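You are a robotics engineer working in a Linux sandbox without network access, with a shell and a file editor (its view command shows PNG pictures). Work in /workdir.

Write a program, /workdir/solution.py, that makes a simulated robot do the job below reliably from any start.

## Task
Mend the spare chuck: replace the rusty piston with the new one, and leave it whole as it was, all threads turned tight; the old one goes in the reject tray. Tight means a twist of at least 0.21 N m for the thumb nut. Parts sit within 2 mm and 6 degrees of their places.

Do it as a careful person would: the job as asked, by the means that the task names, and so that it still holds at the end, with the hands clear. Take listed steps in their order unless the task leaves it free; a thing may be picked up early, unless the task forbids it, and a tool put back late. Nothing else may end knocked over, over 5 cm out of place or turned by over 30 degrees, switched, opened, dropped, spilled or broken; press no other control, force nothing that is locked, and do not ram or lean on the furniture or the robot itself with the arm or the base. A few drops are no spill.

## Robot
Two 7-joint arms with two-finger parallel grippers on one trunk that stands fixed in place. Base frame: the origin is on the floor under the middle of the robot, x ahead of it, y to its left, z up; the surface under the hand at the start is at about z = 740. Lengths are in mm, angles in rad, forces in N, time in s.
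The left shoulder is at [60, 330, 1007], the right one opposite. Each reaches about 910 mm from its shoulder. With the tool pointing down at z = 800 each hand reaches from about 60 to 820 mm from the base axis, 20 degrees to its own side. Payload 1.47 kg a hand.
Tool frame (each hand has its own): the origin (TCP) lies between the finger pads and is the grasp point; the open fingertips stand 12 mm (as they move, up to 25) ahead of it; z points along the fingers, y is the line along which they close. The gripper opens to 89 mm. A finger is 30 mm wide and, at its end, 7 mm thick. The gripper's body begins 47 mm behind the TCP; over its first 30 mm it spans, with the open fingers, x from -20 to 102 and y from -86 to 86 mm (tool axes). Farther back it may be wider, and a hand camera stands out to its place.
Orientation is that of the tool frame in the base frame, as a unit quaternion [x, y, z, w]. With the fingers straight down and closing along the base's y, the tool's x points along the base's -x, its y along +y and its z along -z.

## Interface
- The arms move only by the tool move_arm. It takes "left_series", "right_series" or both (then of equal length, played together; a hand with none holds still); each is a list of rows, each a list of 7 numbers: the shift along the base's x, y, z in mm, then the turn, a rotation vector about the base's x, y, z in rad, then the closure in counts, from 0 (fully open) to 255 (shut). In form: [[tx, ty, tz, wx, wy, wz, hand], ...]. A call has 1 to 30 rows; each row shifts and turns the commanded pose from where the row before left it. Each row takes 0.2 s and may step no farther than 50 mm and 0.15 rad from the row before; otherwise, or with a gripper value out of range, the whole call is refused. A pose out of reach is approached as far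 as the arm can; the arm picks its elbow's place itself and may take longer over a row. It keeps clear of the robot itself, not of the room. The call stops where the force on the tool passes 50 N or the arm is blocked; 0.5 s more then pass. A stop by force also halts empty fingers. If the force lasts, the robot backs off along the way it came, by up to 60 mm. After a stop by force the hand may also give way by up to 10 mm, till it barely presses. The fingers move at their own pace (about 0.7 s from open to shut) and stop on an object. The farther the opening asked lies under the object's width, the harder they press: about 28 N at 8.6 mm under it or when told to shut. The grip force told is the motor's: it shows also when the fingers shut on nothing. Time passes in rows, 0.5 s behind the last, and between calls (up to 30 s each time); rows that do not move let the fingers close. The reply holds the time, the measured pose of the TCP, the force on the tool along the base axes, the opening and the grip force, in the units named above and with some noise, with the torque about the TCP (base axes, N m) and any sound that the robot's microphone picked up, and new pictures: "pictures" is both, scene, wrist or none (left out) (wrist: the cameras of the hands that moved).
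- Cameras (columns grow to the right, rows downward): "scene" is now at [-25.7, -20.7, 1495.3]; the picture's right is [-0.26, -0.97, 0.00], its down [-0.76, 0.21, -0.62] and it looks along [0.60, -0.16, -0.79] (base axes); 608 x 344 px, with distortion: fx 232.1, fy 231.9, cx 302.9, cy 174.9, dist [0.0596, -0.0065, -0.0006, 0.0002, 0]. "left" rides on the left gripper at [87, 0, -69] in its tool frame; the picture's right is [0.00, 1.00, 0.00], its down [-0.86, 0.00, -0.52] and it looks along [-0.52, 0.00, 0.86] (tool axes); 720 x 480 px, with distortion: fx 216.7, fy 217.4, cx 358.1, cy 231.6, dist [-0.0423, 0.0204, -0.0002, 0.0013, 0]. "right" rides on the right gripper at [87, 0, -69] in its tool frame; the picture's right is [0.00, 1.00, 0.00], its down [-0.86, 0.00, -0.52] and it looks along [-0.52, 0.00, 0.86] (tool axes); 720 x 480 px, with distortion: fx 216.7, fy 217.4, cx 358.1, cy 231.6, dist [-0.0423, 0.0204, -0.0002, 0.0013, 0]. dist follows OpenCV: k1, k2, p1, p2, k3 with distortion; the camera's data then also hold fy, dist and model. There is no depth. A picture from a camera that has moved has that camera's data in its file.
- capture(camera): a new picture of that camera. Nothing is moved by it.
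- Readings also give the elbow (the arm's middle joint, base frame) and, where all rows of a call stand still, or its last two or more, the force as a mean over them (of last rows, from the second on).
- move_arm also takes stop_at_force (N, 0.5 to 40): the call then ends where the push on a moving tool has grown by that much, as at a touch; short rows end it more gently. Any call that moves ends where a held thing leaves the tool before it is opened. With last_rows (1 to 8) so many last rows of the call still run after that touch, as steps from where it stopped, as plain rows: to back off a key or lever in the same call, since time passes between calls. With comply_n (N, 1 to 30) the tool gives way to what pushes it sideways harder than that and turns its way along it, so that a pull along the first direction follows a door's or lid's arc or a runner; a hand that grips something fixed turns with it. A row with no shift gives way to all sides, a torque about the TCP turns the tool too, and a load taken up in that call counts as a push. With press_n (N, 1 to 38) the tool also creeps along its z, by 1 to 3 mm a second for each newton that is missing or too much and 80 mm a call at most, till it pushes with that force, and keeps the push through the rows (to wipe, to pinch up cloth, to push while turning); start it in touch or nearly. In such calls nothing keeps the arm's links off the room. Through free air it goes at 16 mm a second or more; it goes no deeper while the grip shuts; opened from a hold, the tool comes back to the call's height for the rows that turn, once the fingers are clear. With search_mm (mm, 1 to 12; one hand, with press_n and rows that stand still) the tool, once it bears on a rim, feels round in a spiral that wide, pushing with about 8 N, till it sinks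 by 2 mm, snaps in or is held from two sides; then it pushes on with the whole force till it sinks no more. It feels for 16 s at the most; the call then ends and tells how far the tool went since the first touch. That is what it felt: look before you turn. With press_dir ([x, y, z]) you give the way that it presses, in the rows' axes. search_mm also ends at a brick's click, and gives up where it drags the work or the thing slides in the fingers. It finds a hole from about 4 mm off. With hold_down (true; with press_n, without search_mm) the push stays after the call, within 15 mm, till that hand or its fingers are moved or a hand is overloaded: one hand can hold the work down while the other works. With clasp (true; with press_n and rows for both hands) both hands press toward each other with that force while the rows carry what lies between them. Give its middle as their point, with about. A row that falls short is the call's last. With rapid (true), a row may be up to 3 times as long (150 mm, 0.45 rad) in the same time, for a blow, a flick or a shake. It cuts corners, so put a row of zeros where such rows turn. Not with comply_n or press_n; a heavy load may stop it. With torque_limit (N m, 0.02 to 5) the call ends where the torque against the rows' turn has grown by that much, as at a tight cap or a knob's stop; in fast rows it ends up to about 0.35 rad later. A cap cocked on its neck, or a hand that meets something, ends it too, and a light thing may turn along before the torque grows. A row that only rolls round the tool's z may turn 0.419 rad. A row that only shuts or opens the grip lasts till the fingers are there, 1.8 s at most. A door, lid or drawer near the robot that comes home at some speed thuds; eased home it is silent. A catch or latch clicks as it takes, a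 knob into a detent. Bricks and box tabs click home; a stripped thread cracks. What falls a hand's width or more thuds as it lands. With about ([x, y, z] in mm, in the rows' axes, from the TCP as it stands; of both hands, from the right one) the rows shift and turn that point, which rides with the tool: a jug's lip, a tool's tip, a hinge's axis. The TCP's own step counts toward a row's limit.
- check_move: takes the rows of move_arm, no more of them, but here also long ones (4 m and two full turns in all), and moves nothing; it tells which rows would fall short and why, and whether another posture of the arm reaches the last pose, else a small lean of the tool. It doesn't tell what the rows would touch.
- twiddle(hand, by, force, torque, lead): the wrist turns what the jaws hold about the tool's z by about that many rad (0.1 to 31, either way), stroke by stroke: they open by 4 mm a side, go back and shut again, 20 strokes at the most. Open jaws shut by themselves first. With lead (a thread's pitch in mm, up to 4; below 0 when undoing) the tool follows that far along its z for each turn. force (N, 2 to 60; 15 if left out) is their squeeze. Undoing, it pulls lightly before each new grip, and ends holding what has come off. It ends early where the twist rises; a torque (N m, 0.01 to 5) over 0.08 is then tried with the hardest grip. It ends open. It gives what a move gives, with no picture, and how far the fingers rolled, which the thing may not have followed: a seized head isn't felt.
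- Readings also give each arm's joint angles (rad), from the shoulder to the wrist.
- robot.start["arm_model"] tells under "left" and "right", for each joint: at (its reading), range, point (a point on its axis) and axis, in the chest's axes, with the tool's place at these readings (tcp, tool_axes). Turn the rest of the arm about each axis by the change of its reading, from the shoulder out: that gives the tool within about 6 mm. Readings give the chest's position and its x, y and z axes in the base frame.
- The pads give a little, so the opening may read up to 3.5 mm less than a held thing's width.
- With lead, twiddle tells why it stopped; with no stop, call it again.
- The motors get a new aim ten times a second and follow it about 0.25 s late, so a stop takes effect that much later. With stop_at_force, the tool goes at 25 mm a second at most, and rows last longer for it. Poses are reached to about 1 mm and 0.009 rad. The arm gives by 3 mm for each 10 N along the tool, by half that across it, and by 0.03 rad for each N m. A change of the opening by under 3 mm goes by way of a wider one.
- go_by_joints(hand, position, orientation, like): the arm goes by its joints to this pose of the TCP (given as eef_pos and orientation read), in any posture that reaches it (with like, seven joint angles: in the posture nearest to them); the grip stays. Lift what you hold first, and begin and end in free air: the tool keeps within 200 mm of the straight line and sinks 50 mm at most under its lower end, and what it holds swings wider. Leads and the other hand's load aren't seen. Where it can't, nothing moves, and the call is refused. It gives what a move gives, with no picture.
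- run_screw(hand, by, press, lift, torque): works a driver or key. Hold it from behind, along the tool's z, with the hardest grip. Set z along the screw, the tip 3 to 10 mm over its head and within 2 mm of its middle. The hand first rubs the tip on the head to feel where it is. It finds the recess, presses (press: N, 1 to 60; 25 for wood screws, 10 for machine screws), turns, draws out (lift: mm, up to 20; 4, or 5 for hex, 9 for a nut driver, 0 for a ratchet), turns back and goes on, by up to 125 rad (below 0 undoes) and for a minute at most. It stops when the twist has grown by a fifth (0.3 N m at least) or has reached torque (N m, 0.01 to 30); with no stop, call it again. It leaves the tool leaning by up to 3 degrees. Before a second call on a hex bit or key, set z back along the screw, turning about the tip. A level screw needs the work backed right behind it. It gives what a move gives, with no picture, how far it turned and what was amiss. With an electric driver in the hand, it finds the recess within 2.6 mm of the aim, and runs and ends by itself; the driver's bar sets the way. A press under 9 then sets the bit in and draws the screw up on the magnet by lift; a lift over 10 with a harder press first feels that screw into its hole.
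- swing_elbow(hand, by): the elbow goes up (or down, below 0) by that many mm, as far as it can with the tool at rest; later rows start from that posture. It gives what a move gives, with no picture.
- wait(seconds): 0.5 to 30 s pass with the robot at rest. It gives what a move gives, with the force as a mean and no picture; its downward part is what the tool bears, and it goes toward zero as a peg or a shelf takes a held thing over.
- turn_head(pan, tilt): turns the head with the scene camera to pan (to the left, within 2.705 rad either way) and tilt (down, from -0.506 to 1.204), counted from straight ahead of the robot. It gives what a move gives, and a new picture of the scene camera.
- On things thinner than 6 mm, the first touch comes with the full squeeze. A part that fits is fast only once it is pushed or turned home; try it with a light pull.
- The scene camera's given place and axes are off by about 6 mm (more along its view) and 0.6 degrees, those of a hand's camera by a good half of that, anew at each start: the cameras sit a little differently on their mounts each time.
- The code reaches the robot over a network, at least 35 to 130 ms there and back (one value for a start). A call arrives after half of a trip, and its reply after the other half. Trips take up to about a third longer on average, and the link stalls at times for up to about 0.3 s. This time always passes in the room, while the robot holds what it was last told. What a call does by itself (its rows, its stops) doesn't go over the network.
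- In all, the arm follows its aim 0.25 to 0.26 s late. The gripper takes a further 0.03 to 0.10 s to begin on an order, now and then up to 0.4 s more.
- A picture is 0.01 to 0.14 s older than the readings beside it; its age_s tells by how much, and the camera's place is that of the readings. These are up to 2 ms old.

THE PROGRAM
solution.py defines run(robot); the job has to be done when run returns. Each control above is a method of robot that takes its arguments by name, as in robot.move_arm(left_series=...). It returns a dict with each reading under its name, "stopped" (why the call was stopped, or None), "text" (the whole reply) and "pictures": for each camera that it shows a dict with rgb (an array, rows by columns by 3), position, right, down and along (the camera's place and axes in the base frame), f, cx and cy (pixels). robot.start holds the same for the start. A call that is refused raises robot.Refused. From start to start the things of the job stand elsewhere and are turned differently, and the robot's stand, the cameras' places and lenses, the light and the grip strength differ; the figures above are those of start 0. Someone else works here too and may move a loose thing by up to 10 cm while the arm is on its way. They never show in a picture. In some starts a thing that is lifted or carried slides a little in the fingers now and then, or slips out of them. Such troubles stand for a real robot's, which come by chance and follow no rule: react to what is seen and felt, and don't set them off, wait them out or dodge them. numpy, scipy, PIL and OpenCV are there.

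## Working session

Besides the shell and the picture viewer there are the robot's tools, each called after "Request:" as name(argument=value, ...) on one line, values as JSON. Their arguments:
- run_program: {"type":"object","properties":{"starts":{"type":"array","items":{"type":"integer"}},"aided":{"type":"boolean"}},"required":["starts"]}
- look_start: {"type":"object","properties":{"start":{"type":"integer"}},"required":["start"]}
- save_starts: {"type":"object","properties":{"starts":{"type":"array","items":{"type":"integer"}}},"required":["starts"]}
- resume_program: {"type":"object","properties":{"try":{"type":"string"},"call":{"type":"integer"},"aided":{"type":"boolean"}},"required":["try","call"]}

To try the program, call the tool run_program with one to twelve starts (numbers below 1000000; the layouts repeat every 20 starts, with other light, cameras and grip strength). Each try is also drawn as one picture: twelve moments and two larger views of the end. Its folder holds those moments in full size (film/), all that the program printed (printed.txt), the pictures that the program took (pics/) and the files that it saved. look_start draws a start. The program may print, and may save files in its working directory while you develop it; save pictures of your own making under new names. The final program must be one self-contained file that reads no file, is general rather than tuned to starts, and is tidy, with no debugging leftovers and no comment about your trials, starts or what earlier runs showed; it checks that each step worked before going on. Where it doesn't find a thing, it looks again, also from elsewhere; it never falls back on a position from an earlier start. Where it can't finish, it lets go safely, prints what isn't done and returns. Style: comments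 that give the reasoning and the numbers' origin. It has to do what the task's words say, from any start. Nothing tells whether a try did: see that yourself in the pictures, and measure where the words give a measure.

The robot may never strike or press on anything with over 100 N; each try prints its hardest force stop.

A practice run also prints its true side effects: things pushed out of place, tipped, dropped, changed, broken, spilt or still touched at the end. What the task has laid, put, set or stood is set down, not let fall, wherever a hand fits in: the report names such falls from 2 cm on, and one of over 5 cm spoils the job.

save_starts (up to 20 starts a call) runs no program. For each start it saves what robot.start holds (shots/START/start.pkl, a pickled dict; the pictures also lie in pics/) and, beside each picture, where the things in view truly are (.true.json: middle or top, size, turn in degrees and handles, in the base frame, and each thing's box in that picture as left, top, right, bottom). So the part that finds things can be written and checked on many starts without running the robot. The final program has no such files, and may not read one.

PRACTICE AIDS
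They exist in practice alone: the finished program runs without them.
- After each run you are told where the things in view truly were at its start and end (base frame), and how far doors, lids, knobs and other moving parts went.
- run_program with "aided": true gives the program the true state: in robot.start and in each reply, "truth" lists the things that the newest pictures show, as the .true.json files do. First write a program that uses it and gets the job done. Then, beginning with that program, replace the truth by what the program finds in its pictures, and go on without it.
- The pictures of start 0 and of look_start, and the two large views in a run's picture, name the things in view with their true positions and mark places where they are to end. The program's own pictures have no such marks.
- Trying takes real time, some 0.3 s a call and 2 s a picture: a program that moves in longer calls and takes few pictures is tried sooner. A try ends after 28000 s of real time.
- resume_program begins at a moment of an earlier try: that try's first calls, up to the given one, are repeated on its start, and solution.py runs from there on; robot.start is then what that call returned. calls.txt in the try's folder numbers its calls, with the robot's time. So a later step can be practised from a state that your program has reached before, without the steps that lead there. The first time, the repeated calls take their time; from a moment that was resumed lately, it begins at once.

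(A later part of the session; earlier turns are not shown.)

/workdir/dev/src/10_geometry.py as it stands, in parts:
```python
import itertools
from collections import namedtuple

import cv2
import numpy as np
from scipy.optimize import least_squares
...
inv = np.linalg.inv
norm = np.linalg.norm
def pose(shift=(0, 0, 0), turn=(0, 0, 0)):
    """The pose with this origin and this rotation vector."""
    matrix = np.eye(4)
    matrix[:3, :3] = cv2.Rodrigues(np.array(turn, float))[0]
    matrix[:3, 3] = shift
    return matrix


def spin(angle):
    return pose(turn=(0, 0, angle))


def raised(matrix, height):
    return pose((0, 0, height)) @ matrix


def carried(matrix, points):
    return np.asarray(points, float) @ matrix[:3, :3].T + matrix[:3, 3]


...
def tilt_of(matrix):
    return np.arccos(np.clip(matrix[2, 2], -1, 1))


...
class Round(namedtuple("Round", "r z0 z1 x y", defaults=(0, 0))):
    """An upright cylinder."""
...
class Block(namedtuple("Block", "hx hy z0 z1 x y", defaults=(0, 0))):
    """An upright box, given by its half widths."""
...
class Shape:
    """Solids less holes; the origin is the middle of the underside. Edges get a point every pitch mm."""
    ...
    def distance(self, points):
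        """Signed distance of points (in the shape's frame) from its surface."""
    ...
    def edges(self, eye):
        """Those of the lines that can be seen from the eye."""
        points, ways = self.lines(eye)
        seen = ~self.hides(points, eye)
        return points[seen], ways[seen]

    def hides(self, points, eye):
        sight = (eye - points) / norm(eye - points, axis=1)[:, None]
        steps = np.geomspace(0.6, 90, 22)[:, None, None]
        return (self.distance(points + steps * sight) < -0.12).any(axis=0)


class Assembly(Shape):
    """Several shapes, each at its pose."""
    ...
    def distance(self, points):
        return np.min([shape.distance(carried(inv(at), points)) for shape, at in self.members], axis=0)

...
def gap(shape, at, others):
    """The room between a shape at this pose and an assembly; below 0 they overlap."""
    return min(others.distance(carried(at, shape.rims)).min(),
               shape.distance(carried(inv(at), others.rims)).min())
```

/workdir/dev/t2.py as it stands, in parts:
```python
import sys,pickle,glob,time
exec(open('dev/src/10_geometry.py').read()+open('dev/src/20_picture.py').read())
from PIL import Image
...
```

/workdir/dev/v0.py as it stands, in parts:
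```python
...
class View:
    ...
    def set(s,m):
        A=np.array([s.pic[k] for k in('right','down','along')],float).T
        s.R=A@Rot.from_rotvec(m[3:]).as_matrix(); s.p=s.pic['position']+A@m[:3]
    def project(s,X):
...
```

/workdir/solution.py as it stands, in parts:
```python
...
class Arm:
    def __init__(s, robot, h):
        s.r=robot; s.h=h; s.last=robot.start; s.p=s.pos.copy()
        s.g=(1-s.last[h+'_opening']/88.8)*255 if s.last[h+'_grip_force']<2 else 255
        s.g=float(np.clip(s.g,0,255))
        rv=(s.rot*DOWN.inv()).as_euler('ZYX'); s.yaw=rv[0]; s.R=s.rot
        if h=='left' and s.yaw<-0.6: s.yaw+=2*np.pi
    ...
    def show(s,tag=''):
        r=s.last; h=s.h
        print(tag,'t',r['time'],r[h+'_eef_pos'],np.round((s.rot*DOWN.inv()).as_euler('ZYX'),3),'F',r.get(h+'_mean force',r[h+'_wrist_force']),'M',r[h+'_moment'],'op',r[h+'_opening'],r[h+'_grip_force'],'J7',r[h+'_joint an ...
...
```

View /workdir/pics/a.png

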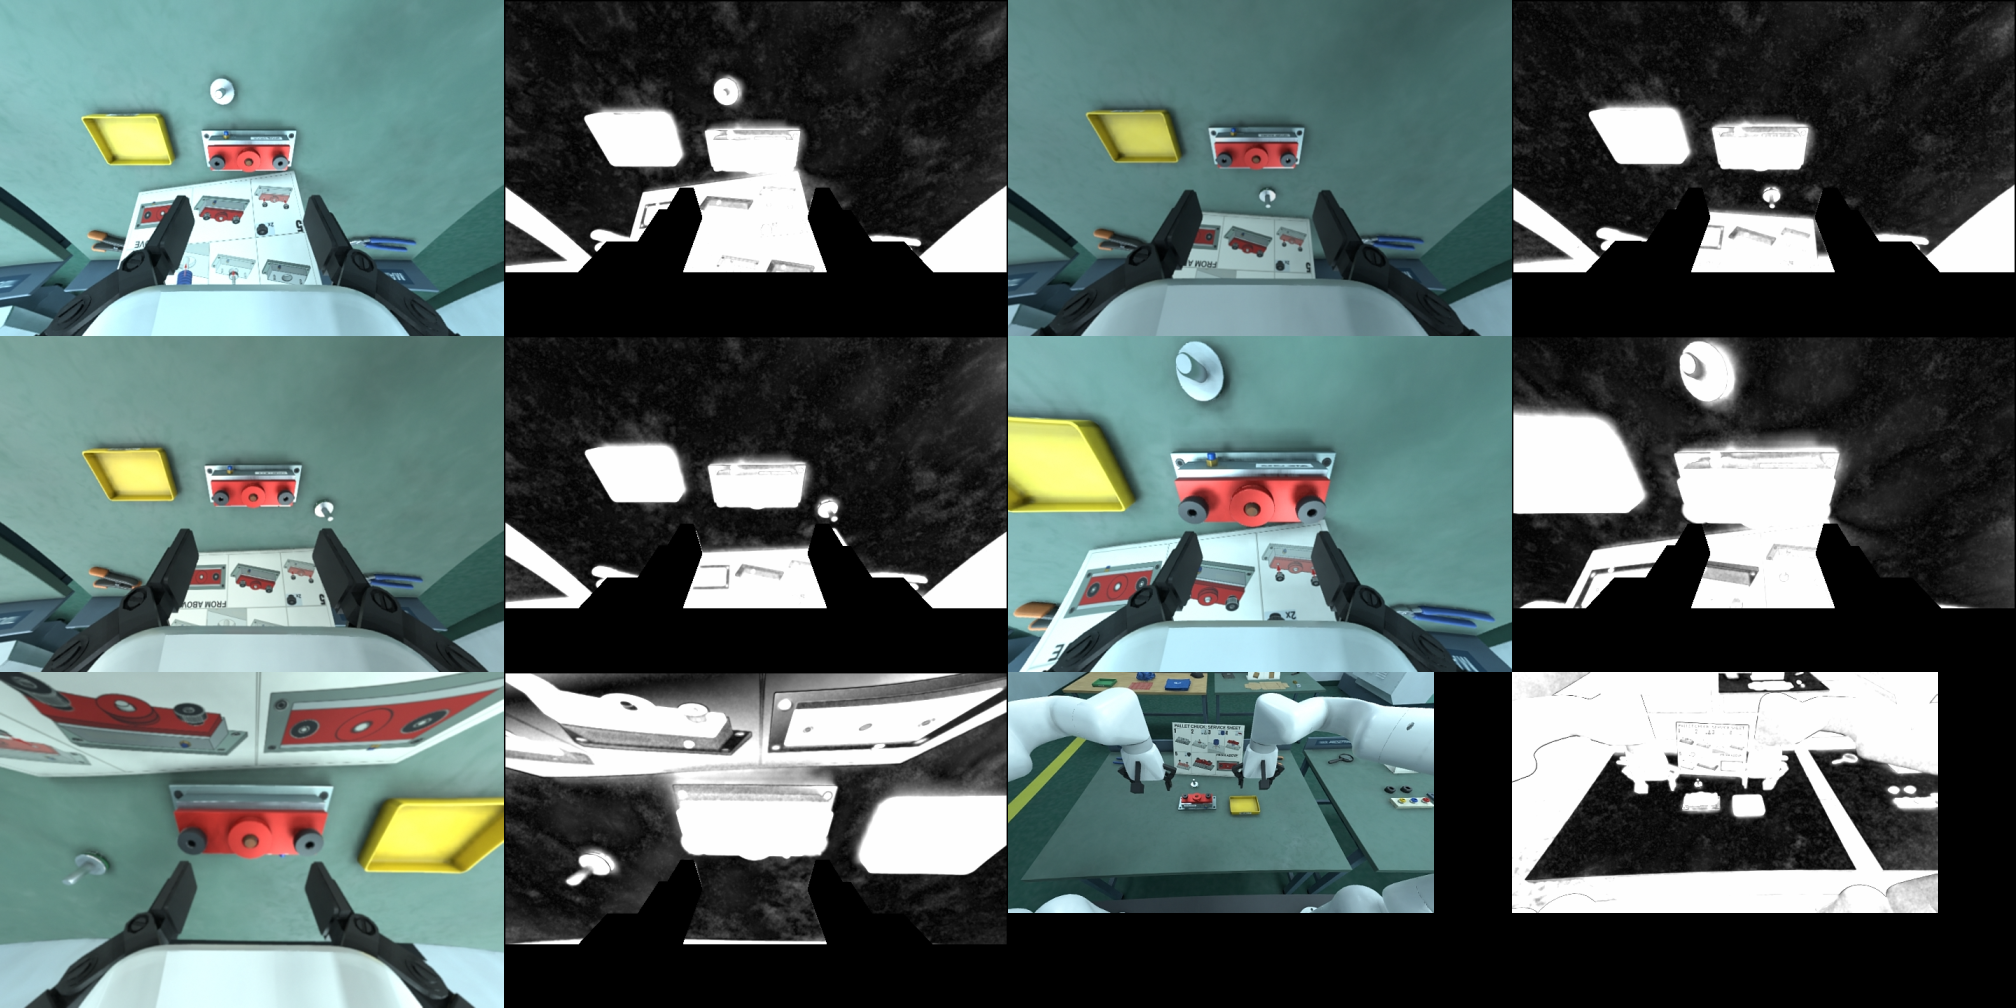

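```bash
cd /workdir && python3 - <<'EOF'
s=open('dev/src/10_geometry.py').read()
s=s.replace("import itertools\nfrom collections import namedtuple\n","from collections import namedtuple\nfrom functools import cached_property, partial\nfrom itertools import product\n")
open('dev/src/10_geometry.py','w').write(s)
EOF
cat > dev/src/00_head.py <<'EOF'
"""Mends the pallet chuck: the rusty piston goes to the reject tray and the new one takes its place.

The service sheet gives the build: body, piston, disc spring pack, cover, two thumb nuts. The chuck
is taken apart in the reverse order, with the parts parked on bare table, and built up again.

Things are found by their colour and then measured by fitting their shapes to the edges in the hand
camera's pictures. Each part is looked at just before it is gripped, again in the hand, and once more
after it is let go; every contact is made by touch. A step that went wrong is tried again from what
is seen then. Lengths are in mm, angles in rad, forces in N and twists in N m.
"""

EOF
cat > dev/src/15_hand.py <<'EOF'
# ---------------------------------------------------------------------------
# The hand
# ---------------------------------------------------------------------------

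DOWN = pose(turn=(0, np.pi, 0))
CAMERA_ON_TOOL = pose((87, 0, -69), (0, -np.arcsin(0.518), 0)) @ spin(np.pi / 2)
FULLY_OPEN = 88.8
# The gripper's body as the robot's description gives it, then a generous guess at the wrist.
HAND_BODY = [Block(61, 86, -77, -47, 41), Block(75, 86, -160, -77, 35), Round(65, -300, -160)]


def tip_length(opening):
    """How far the fingertips stand ahead of the TCP (measured by touch on a flat surface)."""
    return np.interp(opening, [0, 16, 30, 40, 54, 68, FULLY_OPEN], [24.5, 25.5, 24.9, 24.2, 22.2, 19.2, 12.4])


def fingers(opening):
    """Pad, back, knuckle and link of both fingers in the tool frame, sized from the hand camera's view."""
    tip, half = tip_length(opening), opening / 2
    return [Block(hx, (outer - inner) / 2, z0, z1, 0, side * (inner + outer) / 2)
            for side in (-1, 1)
            for hx, inner, outer, z0, z1 in [(15, half, half + 7.5, tip - 45, tip),
                                             (13, half + 4, half + 14, tip - 50, tip - 18),
                                             (16, half + 4, half + 27, tip - 66, tip - 40),
                                             (19, half + 10, max(half + 42, 72), tip - 95, tip - 58)]]


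def hand_shape(*openings):
    """The space that the hand takes up at any of these openings."""
    return Shape(HAND_BODY + [block for opening in openings for block in fingers(opening)], pitch=7)


EOF
cat > dev/src/20_picture.py <<'EOF'
# ---------------------------------------------------------------------------
# Pictures and the fitting of shapes to them
# ---------------------------------------------------------------------------

Match = namedtuple("Match", "points found across offset sure length")
# Share of a shape's edges that the picture bears out: about 0.5 to 0.8 where the thing is, under 0.3 elsewhere.
GOOD_FIT = 0.38


class Picture:
    """A picture with its lens and the camera's pose; a hand's picture also knows what the hand hides."""

    def __init__(self, data, mount=np.eye(4), opening=None):
        self.focal = np.array([data["f"], data.get("fy", data["f"])], float)
        self.centre = np.array([data["cx"], data["cy"]], float)
        self.dist = np.array(data.get("dist", np.zeros(5)), float)
        self.given = pose(data["position"])
        self.given[:3, :3] = np.array([data["right"], data["down"], data["along"]], float).T
        # On a log scale an edge is as strong in the shade as in the light.
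        self.log = np.log(cv2.GaussianBlur(np.asarray(data["rgb"], np.float32), (0, 0), 0.7) + 25)
        self.opening = opening
        self.set_mount(mount)

    def set_mount(self, mount):
        """mount is the camera's true pose in the frame of its given one."""
        self.camera = self.given @ mount
        hidden = np.zeros(self.log.shape[:2], bool)
        if self.opening is not None:
            tool = self.given @ inv(CAMERA_ON_TOOL)
            hidden = self.covered_by(fingers(self.opening), tool)
            # The gripper's body fills the picture's foot.
            hidden[int(self.project(carried(tool, (45, 0, -50)))[1]):] = True
        self.clear = cv2.erode(np.uint8(~hidden), np.ones((5, 5), np.uint8), borderValue=0)

    def pixels(self, points):
        """Pixels of points given in the camera's frame."""
        xy = np.clip(points[..., :2] / np.maximum(points[..., 2:], 1.0), -2.5, 2.5)
        x, y = xy[..., 0], xy[..., 1]
        k1, k2, p1, p2, k3 = self.dist
        r = x * x + y * y
        grow = 1 + r * (k1 + r * (k2 + r * k3))
        bent = np.stack([x * grow + 2 * p1 * x * y + p2 * (r + 2 * x * x),
                         y * grow + p1 * (r + 2 * y * y) + 2 * p2 * x * y], -1)
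        return bent * self.focal + self.centre

    def project(self, points):
        return self.pixels(carried(inv(self.camera), points))

    def covered_by(self, solids, at):
        mask = np.zeros(self.log.shape[:2], np.uint8)
        for solid in solids:
            rims = self.project(carried(at, Shape([solid]).rims))
            cv2.fillConvexPoly(mask, cv2.convexHull(np.int32(rims.round())), 1)
        return mask > 0

    def shows(self, pixels):
        return sampled(self.clear, pixels, cv2.INTER_NEAREST) > 0

    @cached_property
    def tints(self):
        """How much lighter, redder and bluer than the table each pixel is; so light and colour cast drop out."""
        tints = self.log @ np.float32([[1 / 3, 1, 0], [1 / 3, -1, -1], [1 / 3, 0, 1]])
        rows, columns = self.clear.shape
        v, u = np.float32(np.mgrid[-1:1:rows * 1j, -1:1:columns * 1j])
        terms = np.dstack([np.ones_like(u), u, v, u * u, u * v, v * v])
        # Most of what lies before the robot is table, which is greener than all that stands on it.
        table = self.project(np.mgrid[250:800:8, -400:400:8, TABLE:TABLE + 1].reshape(3, -1).T)
        column, row = np.int32(table[self.shows(table)]).T
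        basis, seen = terms[row, column], tints[row, column]
        smooth = np.zeros((6, 3))
        smooth[0] = np.median(seen[seen[:, 1] <= np.median(seen[:, 1])], axis=0)
        for allowed in (1.2, 1.2, 0.9, 0.6, 0.6):
            weight = 1 / (1 + (norm((seen - basis @ smooth) / TABLE_SCATTER, axis=1) / allowed) ** 4)
            stiffness = np.diag([0, 1, 1, 1, 1, 1]) * len(seen) / 1000
            smooth = np.linalg.solve(basis.T * weight @ basis + stiffness, basis.T * weight @ seen)
        return tints - terms @ np.float32(smooth)

    @cached_property
    def bare(self):
        return norm(self.tints / TABLE_SCATTER, axis=2) < 1

    def match_edges(self, shape, to_camera, reach, behind):
        """Looks across each visible edge of the shape, within reach pixels, for an edge of the picture."""
        points, ways = shape.edges(inv(to_camera)[:3, 3])
        at = self.pixels(carried(to_camera, points))
        along = self.pixels(carried(to_camera, points + ways)) - at
        length = norm(along, axis=1)
        keep = self.shows(at) & (length > 0.05)
        if behind is not None:
            keep &= ~behind.hides(carried(self.camera @ to_camera, points), self.camera[:3, 3])
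        if keep.sum() < max(12, len(keep) / 8):
            return None
        points, at, along, length = points[keep], at[keep], along[keep] / length[keep, None], length[keep]
        across = along[:, ::-1] * (1, -1)
        offsets = np.arange(-reach - 1.5, reach + 1.6, 0.5)
        lines = at[:, None] + offsets[:, None] * across[:, None]
        left, middle, right = (sampled(self.log, lines + k * along[:, None]) for k in (-1, 0, 1))
        profile = (left + middle + right) / 3
        # Only the part of a change that runs across the edge counts, so that crossing edges don't.
        step = norm(profile[:, 4:] - profile[:, :-4], axis=2)
        step = np.maximum(step - norm(right - left, axis=2)[:, 2:-2], 0) * self.shows(lines[:, 2:-2])
        offsets = offsets[3:-3]
        before, here, after = step[:, :-2], step[:, 1:-1], step[:, 2:]
        merit = np.sqrt(np.minimum(here, 0.5)) * (here >= before) * (here > after) * np.exp(-(offsets / reach) ** 2)
        best = np.arange(len(at)), merit.argmax(axis=1)
        bend = np.minimum(before[best] - 2 * here[best] + after[best], -1e-6)
        offset = offsets[best[1]] + np.clip(0.25 * (before[best] - after[best]) / bend, -0.25, 0.25)
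        # Grain makes steps of up to 0.03; from 0.12 on an edge is beyond doubt.
        sure = np.clip((here[best] - 0.03) / 0.09, 0, 1) * (merit[best] > 0)
        return Match(points, at + offset[:, None] * across, across, offset, sure, length / length.mean())


def sampled(image, pixels, how=cv2.INTER_LINEAR):
    grid = np.float32(pixels if pixels.ndim == 3 else pixels[None])
    return cv2.remap(image, grid, None, how).reshape(pixels.shape[:-1] + image.shape[2:])


def fit_edges(shape, pictures, to_camera, start, spread, reach, behind=None):
    """Finds the numbers x for which the shape, put at to_camera(x, picture), lies on the pictures' edges.

    spread tells how far each number is likely to be from its start (0 holds it), and reach how many
    pixels off the edges may be at first. Gives x and the share of the edges that the pictures bear out.
    """
    start, spread = np.array(start, float), np.maximum(spread, 1e-6)
    x = start.copy()
    for within in [r for r in (9, 7, 5, 3, 2, 1.5) if r <= reach] + [None]:
        matches = [(p, p.match_edges(shape, to_camera(x, p), within or 1.5, behind)) for p in pictures]
        matches = [(p, m) for p, m in matches if m is not None]
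        if not matches:
            return x, 0.0
        whole = Match(*map(np.concatenate, zip(*(m for _, m in matches))))
        if within is None:
            return x, float(np.average(whole.sure * np.exp(-whole.offset ** 2), weights=whole.length))

        def misses(numbers):
            at = np.vstack([p.pixels(carried(to_camera(numbers, p), m.points)) for p, m in matches])
            return ((at - whole.found) * whole.across).sum(axis=1)
        miss = misses(x)
        slopes = np.stack([(misses(x + d) - miss) * 100 for d in np.diag(spread) / 100], 1)
        move = np.zeros(len(x))
        for _ in range(4):
            # Edges that stay far off belong to something else and lose their weight.
            weight = whole.sure * whole.length / (1 + ((miss + slopes @ move) / (0.3 * within)) ** 2) ** 2
            move = -np.linalg.solve(slopes.T * weight @ slopes + np.eye(len(x)),
                                    slopes.T @ (weight * miss) + (x - start) / spread)
        x = x + move * spread


Fit = namedtuple("Fit", "score pose")


def fit_pose(shape, pictures, guesses, shift, turn, reach=7, behind=None):
    """The best fit from any of the guessed poses; shift and turn are the spreads along the shape's own axes."""
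    fits = []
    for guess in guesses:
        x, score = fit_edges(shape, pictures, lambda x, p: inv(p.camera) @ guess @ pose(x[:3], x[3:]),
                             np.zeros(6), np.r_[shift, turn], reach, behind)
        fits.append(Fit(score, guess @ pose(x[:3], x[3:])))
    return max(fits, key=lambda fit: fit.score)


def calibrate(shape, pictures, guess):
    """From pictures taken round a thing on the table: how the camera truly sits, and the thing's fit.

    The mount is off by several mm, and the parts have only about half a mm of play. As the wrist turns,
    the mount's error turns with it while the thing stays, which tells the two apart.
    """
    guesses = [pose((x, y, 0)) @ guess for x, y in product((-8, 0, 8), repeat=2)]
    alone = [(p, fit_pose(shape, [p], guesses, (5, 5, 5), (0.01, 0.01, 0.03), reach=9)) for p in pictures]
    points = shape.rims[::25]

    def standing(x):
        return pose((x[6], x[7], 0)) @ guess @ spin(x[8])

    def to_camera(x, picture):
        return inv(picture.given @ pose(x[:3], x[3:6])) @ standing(x)

    def misses(x):
        return np.concatenate([x / spread] + [(p.pixels(carried(to_camera(x, p), points))
                                               - p.project(carried(fit.pose, points))).ravel() for p, fit in alone])
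    spread = np.array([4, 4, 4, 0.007, 0.007, 0.007, 8, 8, 0.05])
    x = least_squares(misses, np.zeros(9), x_scale=spread, loss="soft_l1").x
    x, score = fit_edges(shape, pictures, to_camera, x, spread, reach=3)
    return pose(x[:3], x[3:6]), Fit(score, standing(x))


EOF
cat > dev/src/18_things.py <<'EOF'
# ---------------------------------------------------------------------------
# The things. Sizes are measured in close pictures, as the edges show there.
# ---------------------------------------------------------------------------

TABLE = 740.0
# Tints are (lighter, redder, bluer) than the table, on a log scale. The table's own stay within this:
TABLE_SCATTER = (0.25, 0.07, 0.05)
# Least and greatest tint of each material, set well outside what its pixels show.
RED = (-9, 0.6, -9), (9, 9, 9)
YELLOW = (-9, -9, -9), (9, 0.6, -0.3)
BLUE = (-9, -9, 0.28), (9, 0.4, 9)
RUST = (-9, 0.24, -0.3), (0.3, 0.7, 0.08)
STEEL = (-9, -0.1, -0.02), (9, 0.35, 0.25)
BLACK = (-9, -0.1, 0.03), (0.05, 0.35, 0.25)

BODY = Shape([Block(100, 45, 0, 9.5), Block(80, 35, 9.5, 40), Round(4, 40, 58, -60), Round(4, 40, 58, 60)],
             [Round(22.9, 20, 40)], pitch=3)
TRAY = Shape([Block(75, 55, 0, 25)], [Block(70, 50, 4, 25)], pitch=5)
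PISTON = Shape([Round(22, 0, 12), Round(6.7, 12, 46.5)])
SPRING = Shape([Round(16.6, 0, 22)], [Round(7.2, 0, 22)])
COVER = Shape([Block(80, 27, 0, 9.8), Round(23.6, 9.8, 22.6)],
              [Round(9, 0, 22.6), Round(4.6, 0, 9.8, -60), Round(4.6, 0, 9.8, 60)], pitch=3)
NUT = Shape([Round(8.4, 0, 8.2), Round(14.4, 8.2, 19.1)], [Round(4.1, 0, 19.1)])

TRAY_FLOOR = 4
THREAD_PITCH = 1.25  # the studs are M8


class Thing:
    """rests are the tilts at which it can lie on a flat surface. While it is lost, pose is where it last was."""

    def __init__(self, name, shape, tint, rests=(0,)):
        self.name, self.shape, self.tint, self.rests = name, shape, tint, rests
        self.pose, self.lost = None, True

    def is_at(self, at):
        self.pose, self.lost = at, False

    def coloured(self, picture):
        """The pixels that have this thing's colour."""
        return ((picture.tints > self.tint[0]) & (picture.tints < self.tint[1])).all(axis=2) & ~picture.bare


class Part(Thing):
    """A part of the chuck. It is gripped along its y, at grip_height, where it has this width.

    In the body's frame, seat is its place and entry the height at which it first meets a hole, stem or stud.
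    """

    def __init__(self, name, shape, tint, rests, width, grip_height, seat, entry):
        super().__init__(name, shape, tint, rests)
        self.width, self.grip_height, self.seat, self.travel = width, grip_height, pose(seat), entry - seat[2]
        # 7 mm a side lets the fingers pass down over it.
        self.loose_opening = width + 14


EOF
cat > dev/src/30_bench.py <<'EOF'
# ---------------------------------------------------------------------------
# The bench: what is known to be where
# ---------------------------------------------------------------------------

CELL = 2.5
# The table from above, a little farther than the arms reach.
MAP = np.dstack(np.mgrid[150:1000:CELL, -650:650:CELL])


def on_map(values, points):
    return sampled(np.float32(values), (points[:, :2] - MAP[0, 0])[:, ::-1] / CELL)


def from_above(pictures, masks, height):
    """For each cell at this height over the table: the share of the pictures that show their mask there."""
    points = np.dstack([MAP, np.full(MAP.shape[:2], TABLE + height)])
    votes, voters = np.zeros((2, *MAP.shape[:2]), np.float32)
    for picture, mask in zip(pictures, masks):
        pixels = picture.project(points)
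        shown = picture.shows(pixels)
        votes += shown * sampled(np.float32(mask), pixels)
        voters += shown
    return votes / np.maximum(voters, 1)


def likely_places(shape, pictures, masks, heights):
    """Poses on the table where the masks, at one of these heights, fill the shape's outline; the best first.

    Pictures from different places agree only at a thing's true height, and the outline must be filled
    without spilling over. That tells the parts from their drawings on the service sheet.
    """
    cells = int((shape.radius + 16) / CELL)
    around = np.dstack(np.mgrid[-cells:cells + 1, -cells:cells + 1]) * CELL
    maps = [from_above(pictures, masks, height) for height in heights]
    yaws = [0] if shape.is_round else np.arange(0, np.pi, np.pi / 36)
    scores = []
    for yaw in yaws:
        beside = np.min([solid.beside(around @ spin(yaw)[:2, :2]) for solid in shape.solids], axis=0)
        inside, ring = beside < 0, abs(beside - 11) < 5
        kernel = np.float32(inside / inside.sum() - ring / ring.sum())
        scores.append(np.max([cv2.filter2D(votes, -1, kernel) for votes in maps], axis=0))
    score, best_yaw = np.max(scores, axis=0), np.argmax(scores, axis=0)
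    places = []
    while score.max() > 0.25 and len(places) < 8:
        cell = np.unravel_index(score.argmax(), score.shape)
        places.append(pose((*MAP[cell], TABLE)) @ spin(yaws[best_yaw[cell]]))
        score[norm(MAP - MAP[cell], axis=2) < 35] = 0
    return places


def resting(shape, at, tilt):
    """The pose at this place on a level surface, tipped about the shape's y."""
    tipped = pose((0, 0, MIDDLE), (0, tilt, 0)) @ pose((0, 0, -MIDDLE))
    return at @ raised(tipped, -carried(tipped, shape.rims)[:, 2].min())


# All the parts have their centre of mass about this far over their underside.
MIDDLE = 11


class Bench:
    def __init__(self):
        self.body = Thing("chuck", BODY, STEEL)
        self.tray = Thing("reject tray", TRAY, YELLOW)
        # A piston can lie on its rim or on rim and stem; a nut on collar and head, on its rim or on its head.
        self.rusty, self.new = (Part(name, PISTON, tint, (0, np.pi / 2, 1.98), 14, 35, (0, 0, 20), 40)
                                for name, tint in [("rusty piston", RUST), ("new piston", STEEL)])
        self.spring = Part("spring pack", SPRING, BLUE, (0, np.pi / 2), 33, 16, (0, 0, 32), 67)
        self.cover = Part("cover", COVER, RED, (0,), 54, 7, (0, 0, 40), 67)
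        self.nuts = [Part("thumb nut", NUT, BLACK, (0, 0.9, np.pi / 2, np.pi), 30, 13, (x, 0, 50), 57.5)
                     for x in (-60, 60)]
        self.parts = [self.rusty, self.new, self.spring, self.cover, *self.nuts]
        self.bare = np.ones(MAP.shape[:2], bool)
        self.clutter_height = np.zeros(MAP.shape[:2])

    def place_whole_chuck(self, at):
        self.body.is_at(at)
        for part in self.parts:
            if part is not self.new:
                part.is_at(at @ part.seat)

    def off_seat(self, part):
        """How far the part is beside its seat, and how far above it."""
        offset = (inv(self.body.pose @ part.seat) @ part.pose)[:3, 3]
        return norm(offset[:2]), offset[2]

    def is_seated(self, part):
        """Within the 2 mm and 6 degrees that the task allows."""
        return not part.lost and norm(self.off_seat(part)) < 2 and tilt_of(part.pose) < np.radians(6)

    def chuck(self, but=None):
        """The chuck as far as it is built, in the body's frame."""
        return Assembly([(BODY, np.eye(4))] + [(part.shape, part.seat) for part in self.parts
                                               if part is not but and self.is_seated(part)])

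    def known(self, but=None):
        return [thing for thing in (self.body, self.tray, *self.parts) if not thing.lost and thing is not but]

    def others(self, but=None):
        return Assembly((thing.shape, thing.pose) for thing in self.known(but))

    def map_clutter(self, pictures):
        """Notes where the table is bare, and how high the unknown things on it may stand."""
        self.bare = from_above(pictures, [picture.bare for picture in pictures], 0) > 0.3
        near_known = self.others().distance(np.dstack([MAP, np.full(MAP.shape[:2], TABLE)])) < 20
        seen = from_above(pictures, [picture.clear for picture in pictures], 0) > 0
        unknown = np.uint8(seen & ~self.bare & ~near_known)
        large = cv2.morphologyEx(unknown, cv2.MORPH_OPEN, np.ones((int(60 / CELL),) * 2, np.uint8))
        # What is large is taken to be like the service sheet, which rises 265 mm over 193 away from the robot.
        for row in range(1, len(large)):
            self.clutter_height[row] = (self.clutter_height[row - 1] + CELL * 265 / 193) * large[row]
        self.clutter_height = np.minimum(self.clutter_height, 265)

    def room(self, shape, at, others):
        """How far a shape at this pose keeps from the table, the clutter and the other things."""
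        rims = carried(at, shape.rims)
        return min((rims[:, 2] - TABLE - on_map(self.clutter_height, rims)).min(), gap(shape, at, others))

    def parking_place(self, part):
        """The nearest place before the chuck where the part stands on bare table with room for the fingers."""
        middle = self.body.pose[:2, 3]
        front = middle * (1 - 120 / norm(middle))
        level = spin(np.arctan2(part.pose[1, 0], part.pose[0, 0]))
        free = cv2.distanceTransform(np.uint8(self.bare), cv2.DIST_L2, 3) * CELL
        cells, others = MAP[::4, ::4][free[::4, ::4] > 30], self.others(part)
        for xy in cells[np.argsort(norm(cells - front, axis=1) + 0.7 * norm(cells - part.pose[:2, 3], axis=1))]:
            at = pose((*xy, TABLE)) @ level
            # An opened finger and its knuckle need 34 mm beside the part.
            if on_map(free, carried(at, part.shape.rims)).min() > 15 and gap(part.shape, at, others) > 38:
                return at
        raise Setback(f"there is no bare table for the {part.name}")

    def sightings(self, thing, pictures):
        """Where the pictures show the thing's colour with nothing known there to account for it."""
        masks = []
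        for picture in pictures:
            explained = np.zeros_like(picture.bare)
            for other in sorted(self.known(thing), key=lambda t: t.pose[2, 3]):
                covered = cv2.dilate(np.uint8(picture.covered_by(other.shape.solids, other.pose)), None, iterations=2)
                explained = np.where(covered, other.coloured(picture), explained)
            masks.append(thing.coloured(picture) & ~explained)
        # It may lie on the table or on top of the chuck.
        return likely_places(thing.shape, pictures, masks, MIDDLE + np.array([0, 15, 35, 50]))

    def ways_to_lie(self, thing, place):
        """The poses in which the thing may rest at this place, on the table or on whatever is there."""
        others = self.others(thing)
        for tilt in thing.rests:
            for yaw in np.arange(0, 2 * np.pi, np.pi / 4) if 0 < tilt < np.pi else [0]:
                at = resting(thing.shape, place @ spin(yaw), tilt)
                # The place is good to about 4 mm, so that much overlap means nothing.
                while gap(thing.shape, at, others) < -4:
                    at = raised(at, 3)
                yield at


EOF
cat > dev/build.sh <<'EOF'
#!/bin/bash
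# build.sh [extra dev files appended]
cd /workdir
cat dev/src/*.py > dev/final.py
cat dev/final.py "$@" > solution.py
python3 -m py_compile solution.py && wc -l dev/final.py
EOF
cat > dev/h.py <<'EOF'
import sys,pickle,glob,time,json
for f in sorted(glob.glob('/workdir/dev/src/*.py')): exec(compile(open(f).read(),f,'exec'))
from PIL import Image
np.set_printoptions(precision=2,suppress=True,linewidth=160)
def load(f,mount=np.eye(4),h='left'):
    d=pickle.load(open(f,'rb')); P=Picture(d['pic'],mount,d['state'][h+'_opening'] if 'state' in d else None); P.d=d; P.rgb=d['pic']['rgb']
    T=d['truth'] if isinstance(d['truth'],list) else d['truth']['things']; P.T={t['name']:t for t in T if 'centre' in t}; return P
def draw(P,shape,T,sc=3,box=None,pad=15):
    tc=inv(P.camera)@T; pts,_=shape.edges(inv(tc)[:3,3]); px=P.pixels(carried(tc,pts))
    if box is None: box=[*np.maximum(px.min(0)-pad,0).astype(int),*(px.max(0)+pad).astype(int)]
    x0,y0,x1,y1=box; a=(255*(P.rgb/255.)**0.7).astype(np.uint8); a=np.where((cv2.Canny(P.clear*255,50,50)>0)[...,None],np.uint8([255,0,255]),a)
    a=cv2.resize(a[y0:y1,x0:x1],None,fx=sc,fy=sc,interpolation=cv2.INTER_CUBIC)
    for u in px: cv2.circle(a,(int(round((u[0]-x0+.5)*sc-.5)),int(round((u[1]-y0+.5)*sc-.5))),1,(0,255,0),-1)
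    return np.ascontiguousarray(a[::-1,::-1])
def sheet(ims,cols,out='pics/a.png'):
    h=max(a.shape[0] for a in ims); w=max(a.shape[1] for a in ims); M=np.zeros((h*((len(ims)+cols-1)//cols),w*cols,3),np.uint8)
    for i,a in enumerate(ims): M[i//cols*h:i//cols*h+a.shape[0],i%cols*w:i%cols*w+a.shape[1]]=a
    Image.fromarray(M).save(out)
def truth(s):
    T={}
    for f in glob.glob(f'shots/{s%20}/pics/*.true.json'):
        for t in json.load(open(f))['things']:
            if 'centre' in t: T[t['name']]=np.array(t['centre'])
    return T
EOF
cat > dev/t8.py <<'EOF'
exec(open('dev/h.py').read())
for s in range(20):
    d=pickle.load(open(f'shots/{s}/start.pkl','rb')); T=truth(s); b=Bench(); t=time.time()
    pics=[Picture(p,opening=d.get(n+'_opening')) for n,p in d['pictures'].items()]
    pl=likely_places(COVER,pics,[b.cover.coloured(p) for p in pics],[50])
    print(s,len(pl),[(p[:2,3]-T['chuck cover'][:2],round(np.degrees(np.arctan2(p[1,0],p[0,0])))) for p in pl[:3]],round(time.time()-t,2))
for s in (1,2,3,4,5,6,7,8,9,11,13,14):
    T=truth(s); b=Bench(); t=time.time()
    pics=[load(f'runs/009_start{s}/snap_{n}.pkl') for n in ('over','cal0','cal1','cal2','cal3')]
    pl=likely_places(COVER,pics[:1],[b.cover.coloured(p) for p in pics[:1]],[50]); b.place_whole_chuck(pl[0])
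    m,fit=calibrate(b.chuck(),pics,pl[0]); b.place_whole_chuck(fit.pose)
    for p in pics: p.set_mount(m)
    print(s,m[:3,3],fit.pose[:2,3]-T['chuck cover'][:2],round(fit.score,2),round(time.time()-t,1),end=' | ')
    for th in (b.tray,b.new):
        pl=b.sightings(th,pics[:1]); fs=[fit_pose(th.shape,pics[:1],[p],(5,5,0),(0,0,.05),behind=b.others()) for p in pl]
        print(fs[0].pose[:2,3]-T[th.name][:2],[round(f.score,2) for f in fs],end=' '); th.is_at(fs[0].pose)
    print()
EOF
python3 dev/t8.py
```

```text
0 8 [(array([-5. , -2.5]), 90), (array([-5. , 32.5]), 90), (array([ -5. , -37.5]), 90)] 0.46
1 8 [(array([-2.5,  2.5]), 90), (array([-2.5, 37.5]), 90), (array([ -2.5, -32.5]), 90)] 0.37
2 8 [(array([0. , 2.5]), 90), (array([  0. , -32.5]), 90), (array([ 0. , 37.5]), 90)] 0.37
3 8 [(array([-2.5, -2.5]), 90), (array([-2.5, 32.5]), 90), (array([  0. , -37.5]), 90)] 0.39
4 8 [(array([2.5, 0. ]), 90), (array([ 2.5, 35. ]), 90), (array([  2.5, -35. ]), 90)] 0.38
5 8 [(array([-2.5, -5. ]), 90), (array([ -2.5, -40. ]), 90), (array([-2.5, 30. ]), 90)] 0.38
6 8 [(array([-7.5,  0. ]), 90), (array([-7.5, 35. ]), 90), (array([ -7.5, -35. ]), 90)] 0.38
7 8 [(array([-2.5, -2.5]), 90), (array([12.5, 30. ]), 115), (array([ 12.5, -35. ]), 65)] 0.41
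8 8 [(array([-2.5,  0. ]), 90), (array([ 0., 35.]), 90), (array([  0., -35.]), 90)] 0.41
9 8 [(array([-2.5, -5. ]), 90), (array([-2.5, 30. ]), 90), (array([ -2.5, -40. ]), 90)] 0.41
10 8 [(array([-2.5, -5. ]), 90), (array([-2.5, 30. ]), 90), (array([ -2.5, -40. ]), 90)] 0.4
11 8 [(array([-2.5,  2.5]), 90), (array([  0. , -32.5]), 90), (array([ 0. , 37.5]), 90)] 0.4
12 8 [(array([0. , 2.5]), 90), (array([ 2.5, 37.5]), 90), (array([  2.5, -32.5]), 90)] 0.39
13 8 [(array([-2.5,  2.5]), 90), (array([ -2.5, -32.5]), 90), (array([ 0. , 37.5]), 90)] 0.39
14 8 [(array([-2.5, -2.5]), 90), (array([ -2.5, -37.5]), 90), (array([-2.5, 32.5]), 90)] 0.38
15 8 [(array([-5. ,  2.5]), 90), (array([-5. , 37.5]), 90), (array([ -5. , -32.5]), 90)] 0.39
16 8 [(array([-5. , -2.5]), 90), (array([-2.5, 32.5]), 90), (array([ -2.5, -37.5]), 90)] 0.4
17 8 [(array([-5.,  0.]), 90), (array([-2.5, 35. ]), 90), (array([ -5., -35.]), 90)] 0.37
18 8 [(array([-7.5, -2.5]), 90), (array([ -7.5, -37.5]), 90), (array([-7.5, 32.5]), 90)] 0.38
19 8 [(array([-10. ,  -2.5]), 90), (array([-10. , -37.5]), 90), (array([-10. ,  32.5]), 90)] 0.38
1 [1.54 2.15 2.67] [0.25 0.32] 0.65 8.2 | [-0.34  5.61] [0.51, 0.14, 0.38, 0.23, 0.15, 0.22, 0.13, 0.12] [-30.89 -12.2 ] [0.12, 0.77, 0.06, 0.28, 0.05, 0.0, 0.07, 0.07] 
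2 [ 0.99 -2.29 -1.97] [-0.79  0.03] 0.66 8.1 | [2.18 4.75] [0.51, 0.19, 0.38, 0.21, 0.14, 0.22, 0.15, 0.11] [-2.01 -1.55] [0.61, 0.27, 0.08, 0.09, 0.04, 0.1, 0.17, 0.05] 
3 [-2.84  2.02  4.88] [-0.07 -0.69] 0.63 8.3 | [-0.35  4.6 ] [0.51, 0.16, 0.38, 0.2, 0.21, 0.15, 0.11, 0.11] [-0.46 -0.53] [0.8, 0.09, 0.01, 0.05, 0.2, 0.02, 0.14, 0.01] 
4 [ 2.63 -3.01 -5.22] [0.75 0.15] 0.63 8.3 | [-0.63  4.2 ] [0.48, 0.21, 0.37, 0.22, 0.15, 0.15, 0.22, 0.11] [0.33 0.58] [0.79, 0.04, 0.07, 0.24, 0.23, 0.2, 0.39, 0.23] 
5 [-1.17  0.1   3.03] [ 0.56 -0.25] 0.55 8.3 | [-1.25  4.65] [0.37, 0.15, 0.35, 0.23, 0.1, 0.15, 0.18, 0.09] [-1.71  0.41] [0.69, 0.13, 0.06, 0.0, 0.07, 0.03, 0.01, 0.0] 
6 [ 0.78 -0.06 -3.18] [-0.13  0.11] 0.61 8.2 | [2.19 4.94] [0.47, 0.15, 0.35, 0.21, 0.13, 0.2, 0.15, 0.12] [-10.87   0.68] [0.42, 0.13, 0.31, 0.07, 0.05, 0.0, 0.03, 0.13] 
7 [ 0.65 -1.95  2.  ] [-0.49 -0.57] 0.53 8.1 | [-4.47  5.57] [0.37, 0.17, 0.37, 0.28, 0.15, 0.2, 0.13, 0.11] [-3.52 -6.76] [0.3, 0.02, 0.2, 0.08, 0.06, 0.0, 0.01, 0.21] 
8 [-3.44  0.03  0.67] [0.4  0.72] 0.63 8.3 | [2.03 5.28] [0.47, 0.19, 0.35, 0.19, 0.15, 0.16, 0.21, 0.13] [-0.69  1.72] [0.77, 0.07, 0.08, 0.14, 0.12, 0.1, 0.05, 0.0] 
9 [-1.75  0.19  2.02] [ 0.02 -0.65] 0.61 8.2 | [-3.07  4.65] [0.57, 0.16, 0.42, 0.24, 0.15, 0.23, 0.13, 0.08] [ 1.9  -0.92] [0.77, 0.16, 0.18, 0.15, 0.04, 0.0, 0.22, 0.15] 
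11 [ 0.03  1.34 -5.1 ] [ 0.26 -0.66] 0.52 8.1 | [-2.44  5.4 ] [0.48, 0.16, 0.36, 0.2, 0.15, 0.13, 0.18, 0.1] [1.38 0.81] [0.56, 0.04, 0.11, 0.09, 0.18, 0.02, 0.01, 0.26] 
13 [-1.7  -1.8  -3.99] [-0.49  0.2 ] 0.62 8.2 | [1.54 5.21] [0.47, 0.18, 0.34, 0.24, 0.15, 0.13, 0.2, 0.11] [-8.76 -5.29] [0.4, 0.21, 0.08, 0.29, 0.09, 0.01, 0.0, 0.02] 
14 [-0.73 -0.67 -1.72] [-0.25 -0.42] 0.63 8.1 | [-0.19  4.57] [0.49, 0.18, 0.37, 0.21, 0.13, 0.15, 0.22, 0.12] [-0.43 -0.1 ] [0.65, 0.2, 0.11, 0.06, 0.13, 0.08, 0.21, 0.19] 
```

```bash
cd /workdir && cat > dev/t9.py <<'EOF'
exec(open('dev/h.py').read())
M=pickle.load(open('dev/mounts.pkl','rb')); ims=[]
for s in (4,8):
    T=truth(s); x=M[s]
    for n in ('over','cal1','cal2','cal3'):
        P=load(f'runs/009_start{s}/snap_{n}.pkl',pose(x[:3],x[3:6]))
        a=draw(P,TRAY,pose((*T['reject tray'][:2],740))@spin(np.pi/2),3); ims.append(a[:500,:700])
sheet(ims,3)
EOF
python3 dev/t9.py
```

```text
(no output)
```

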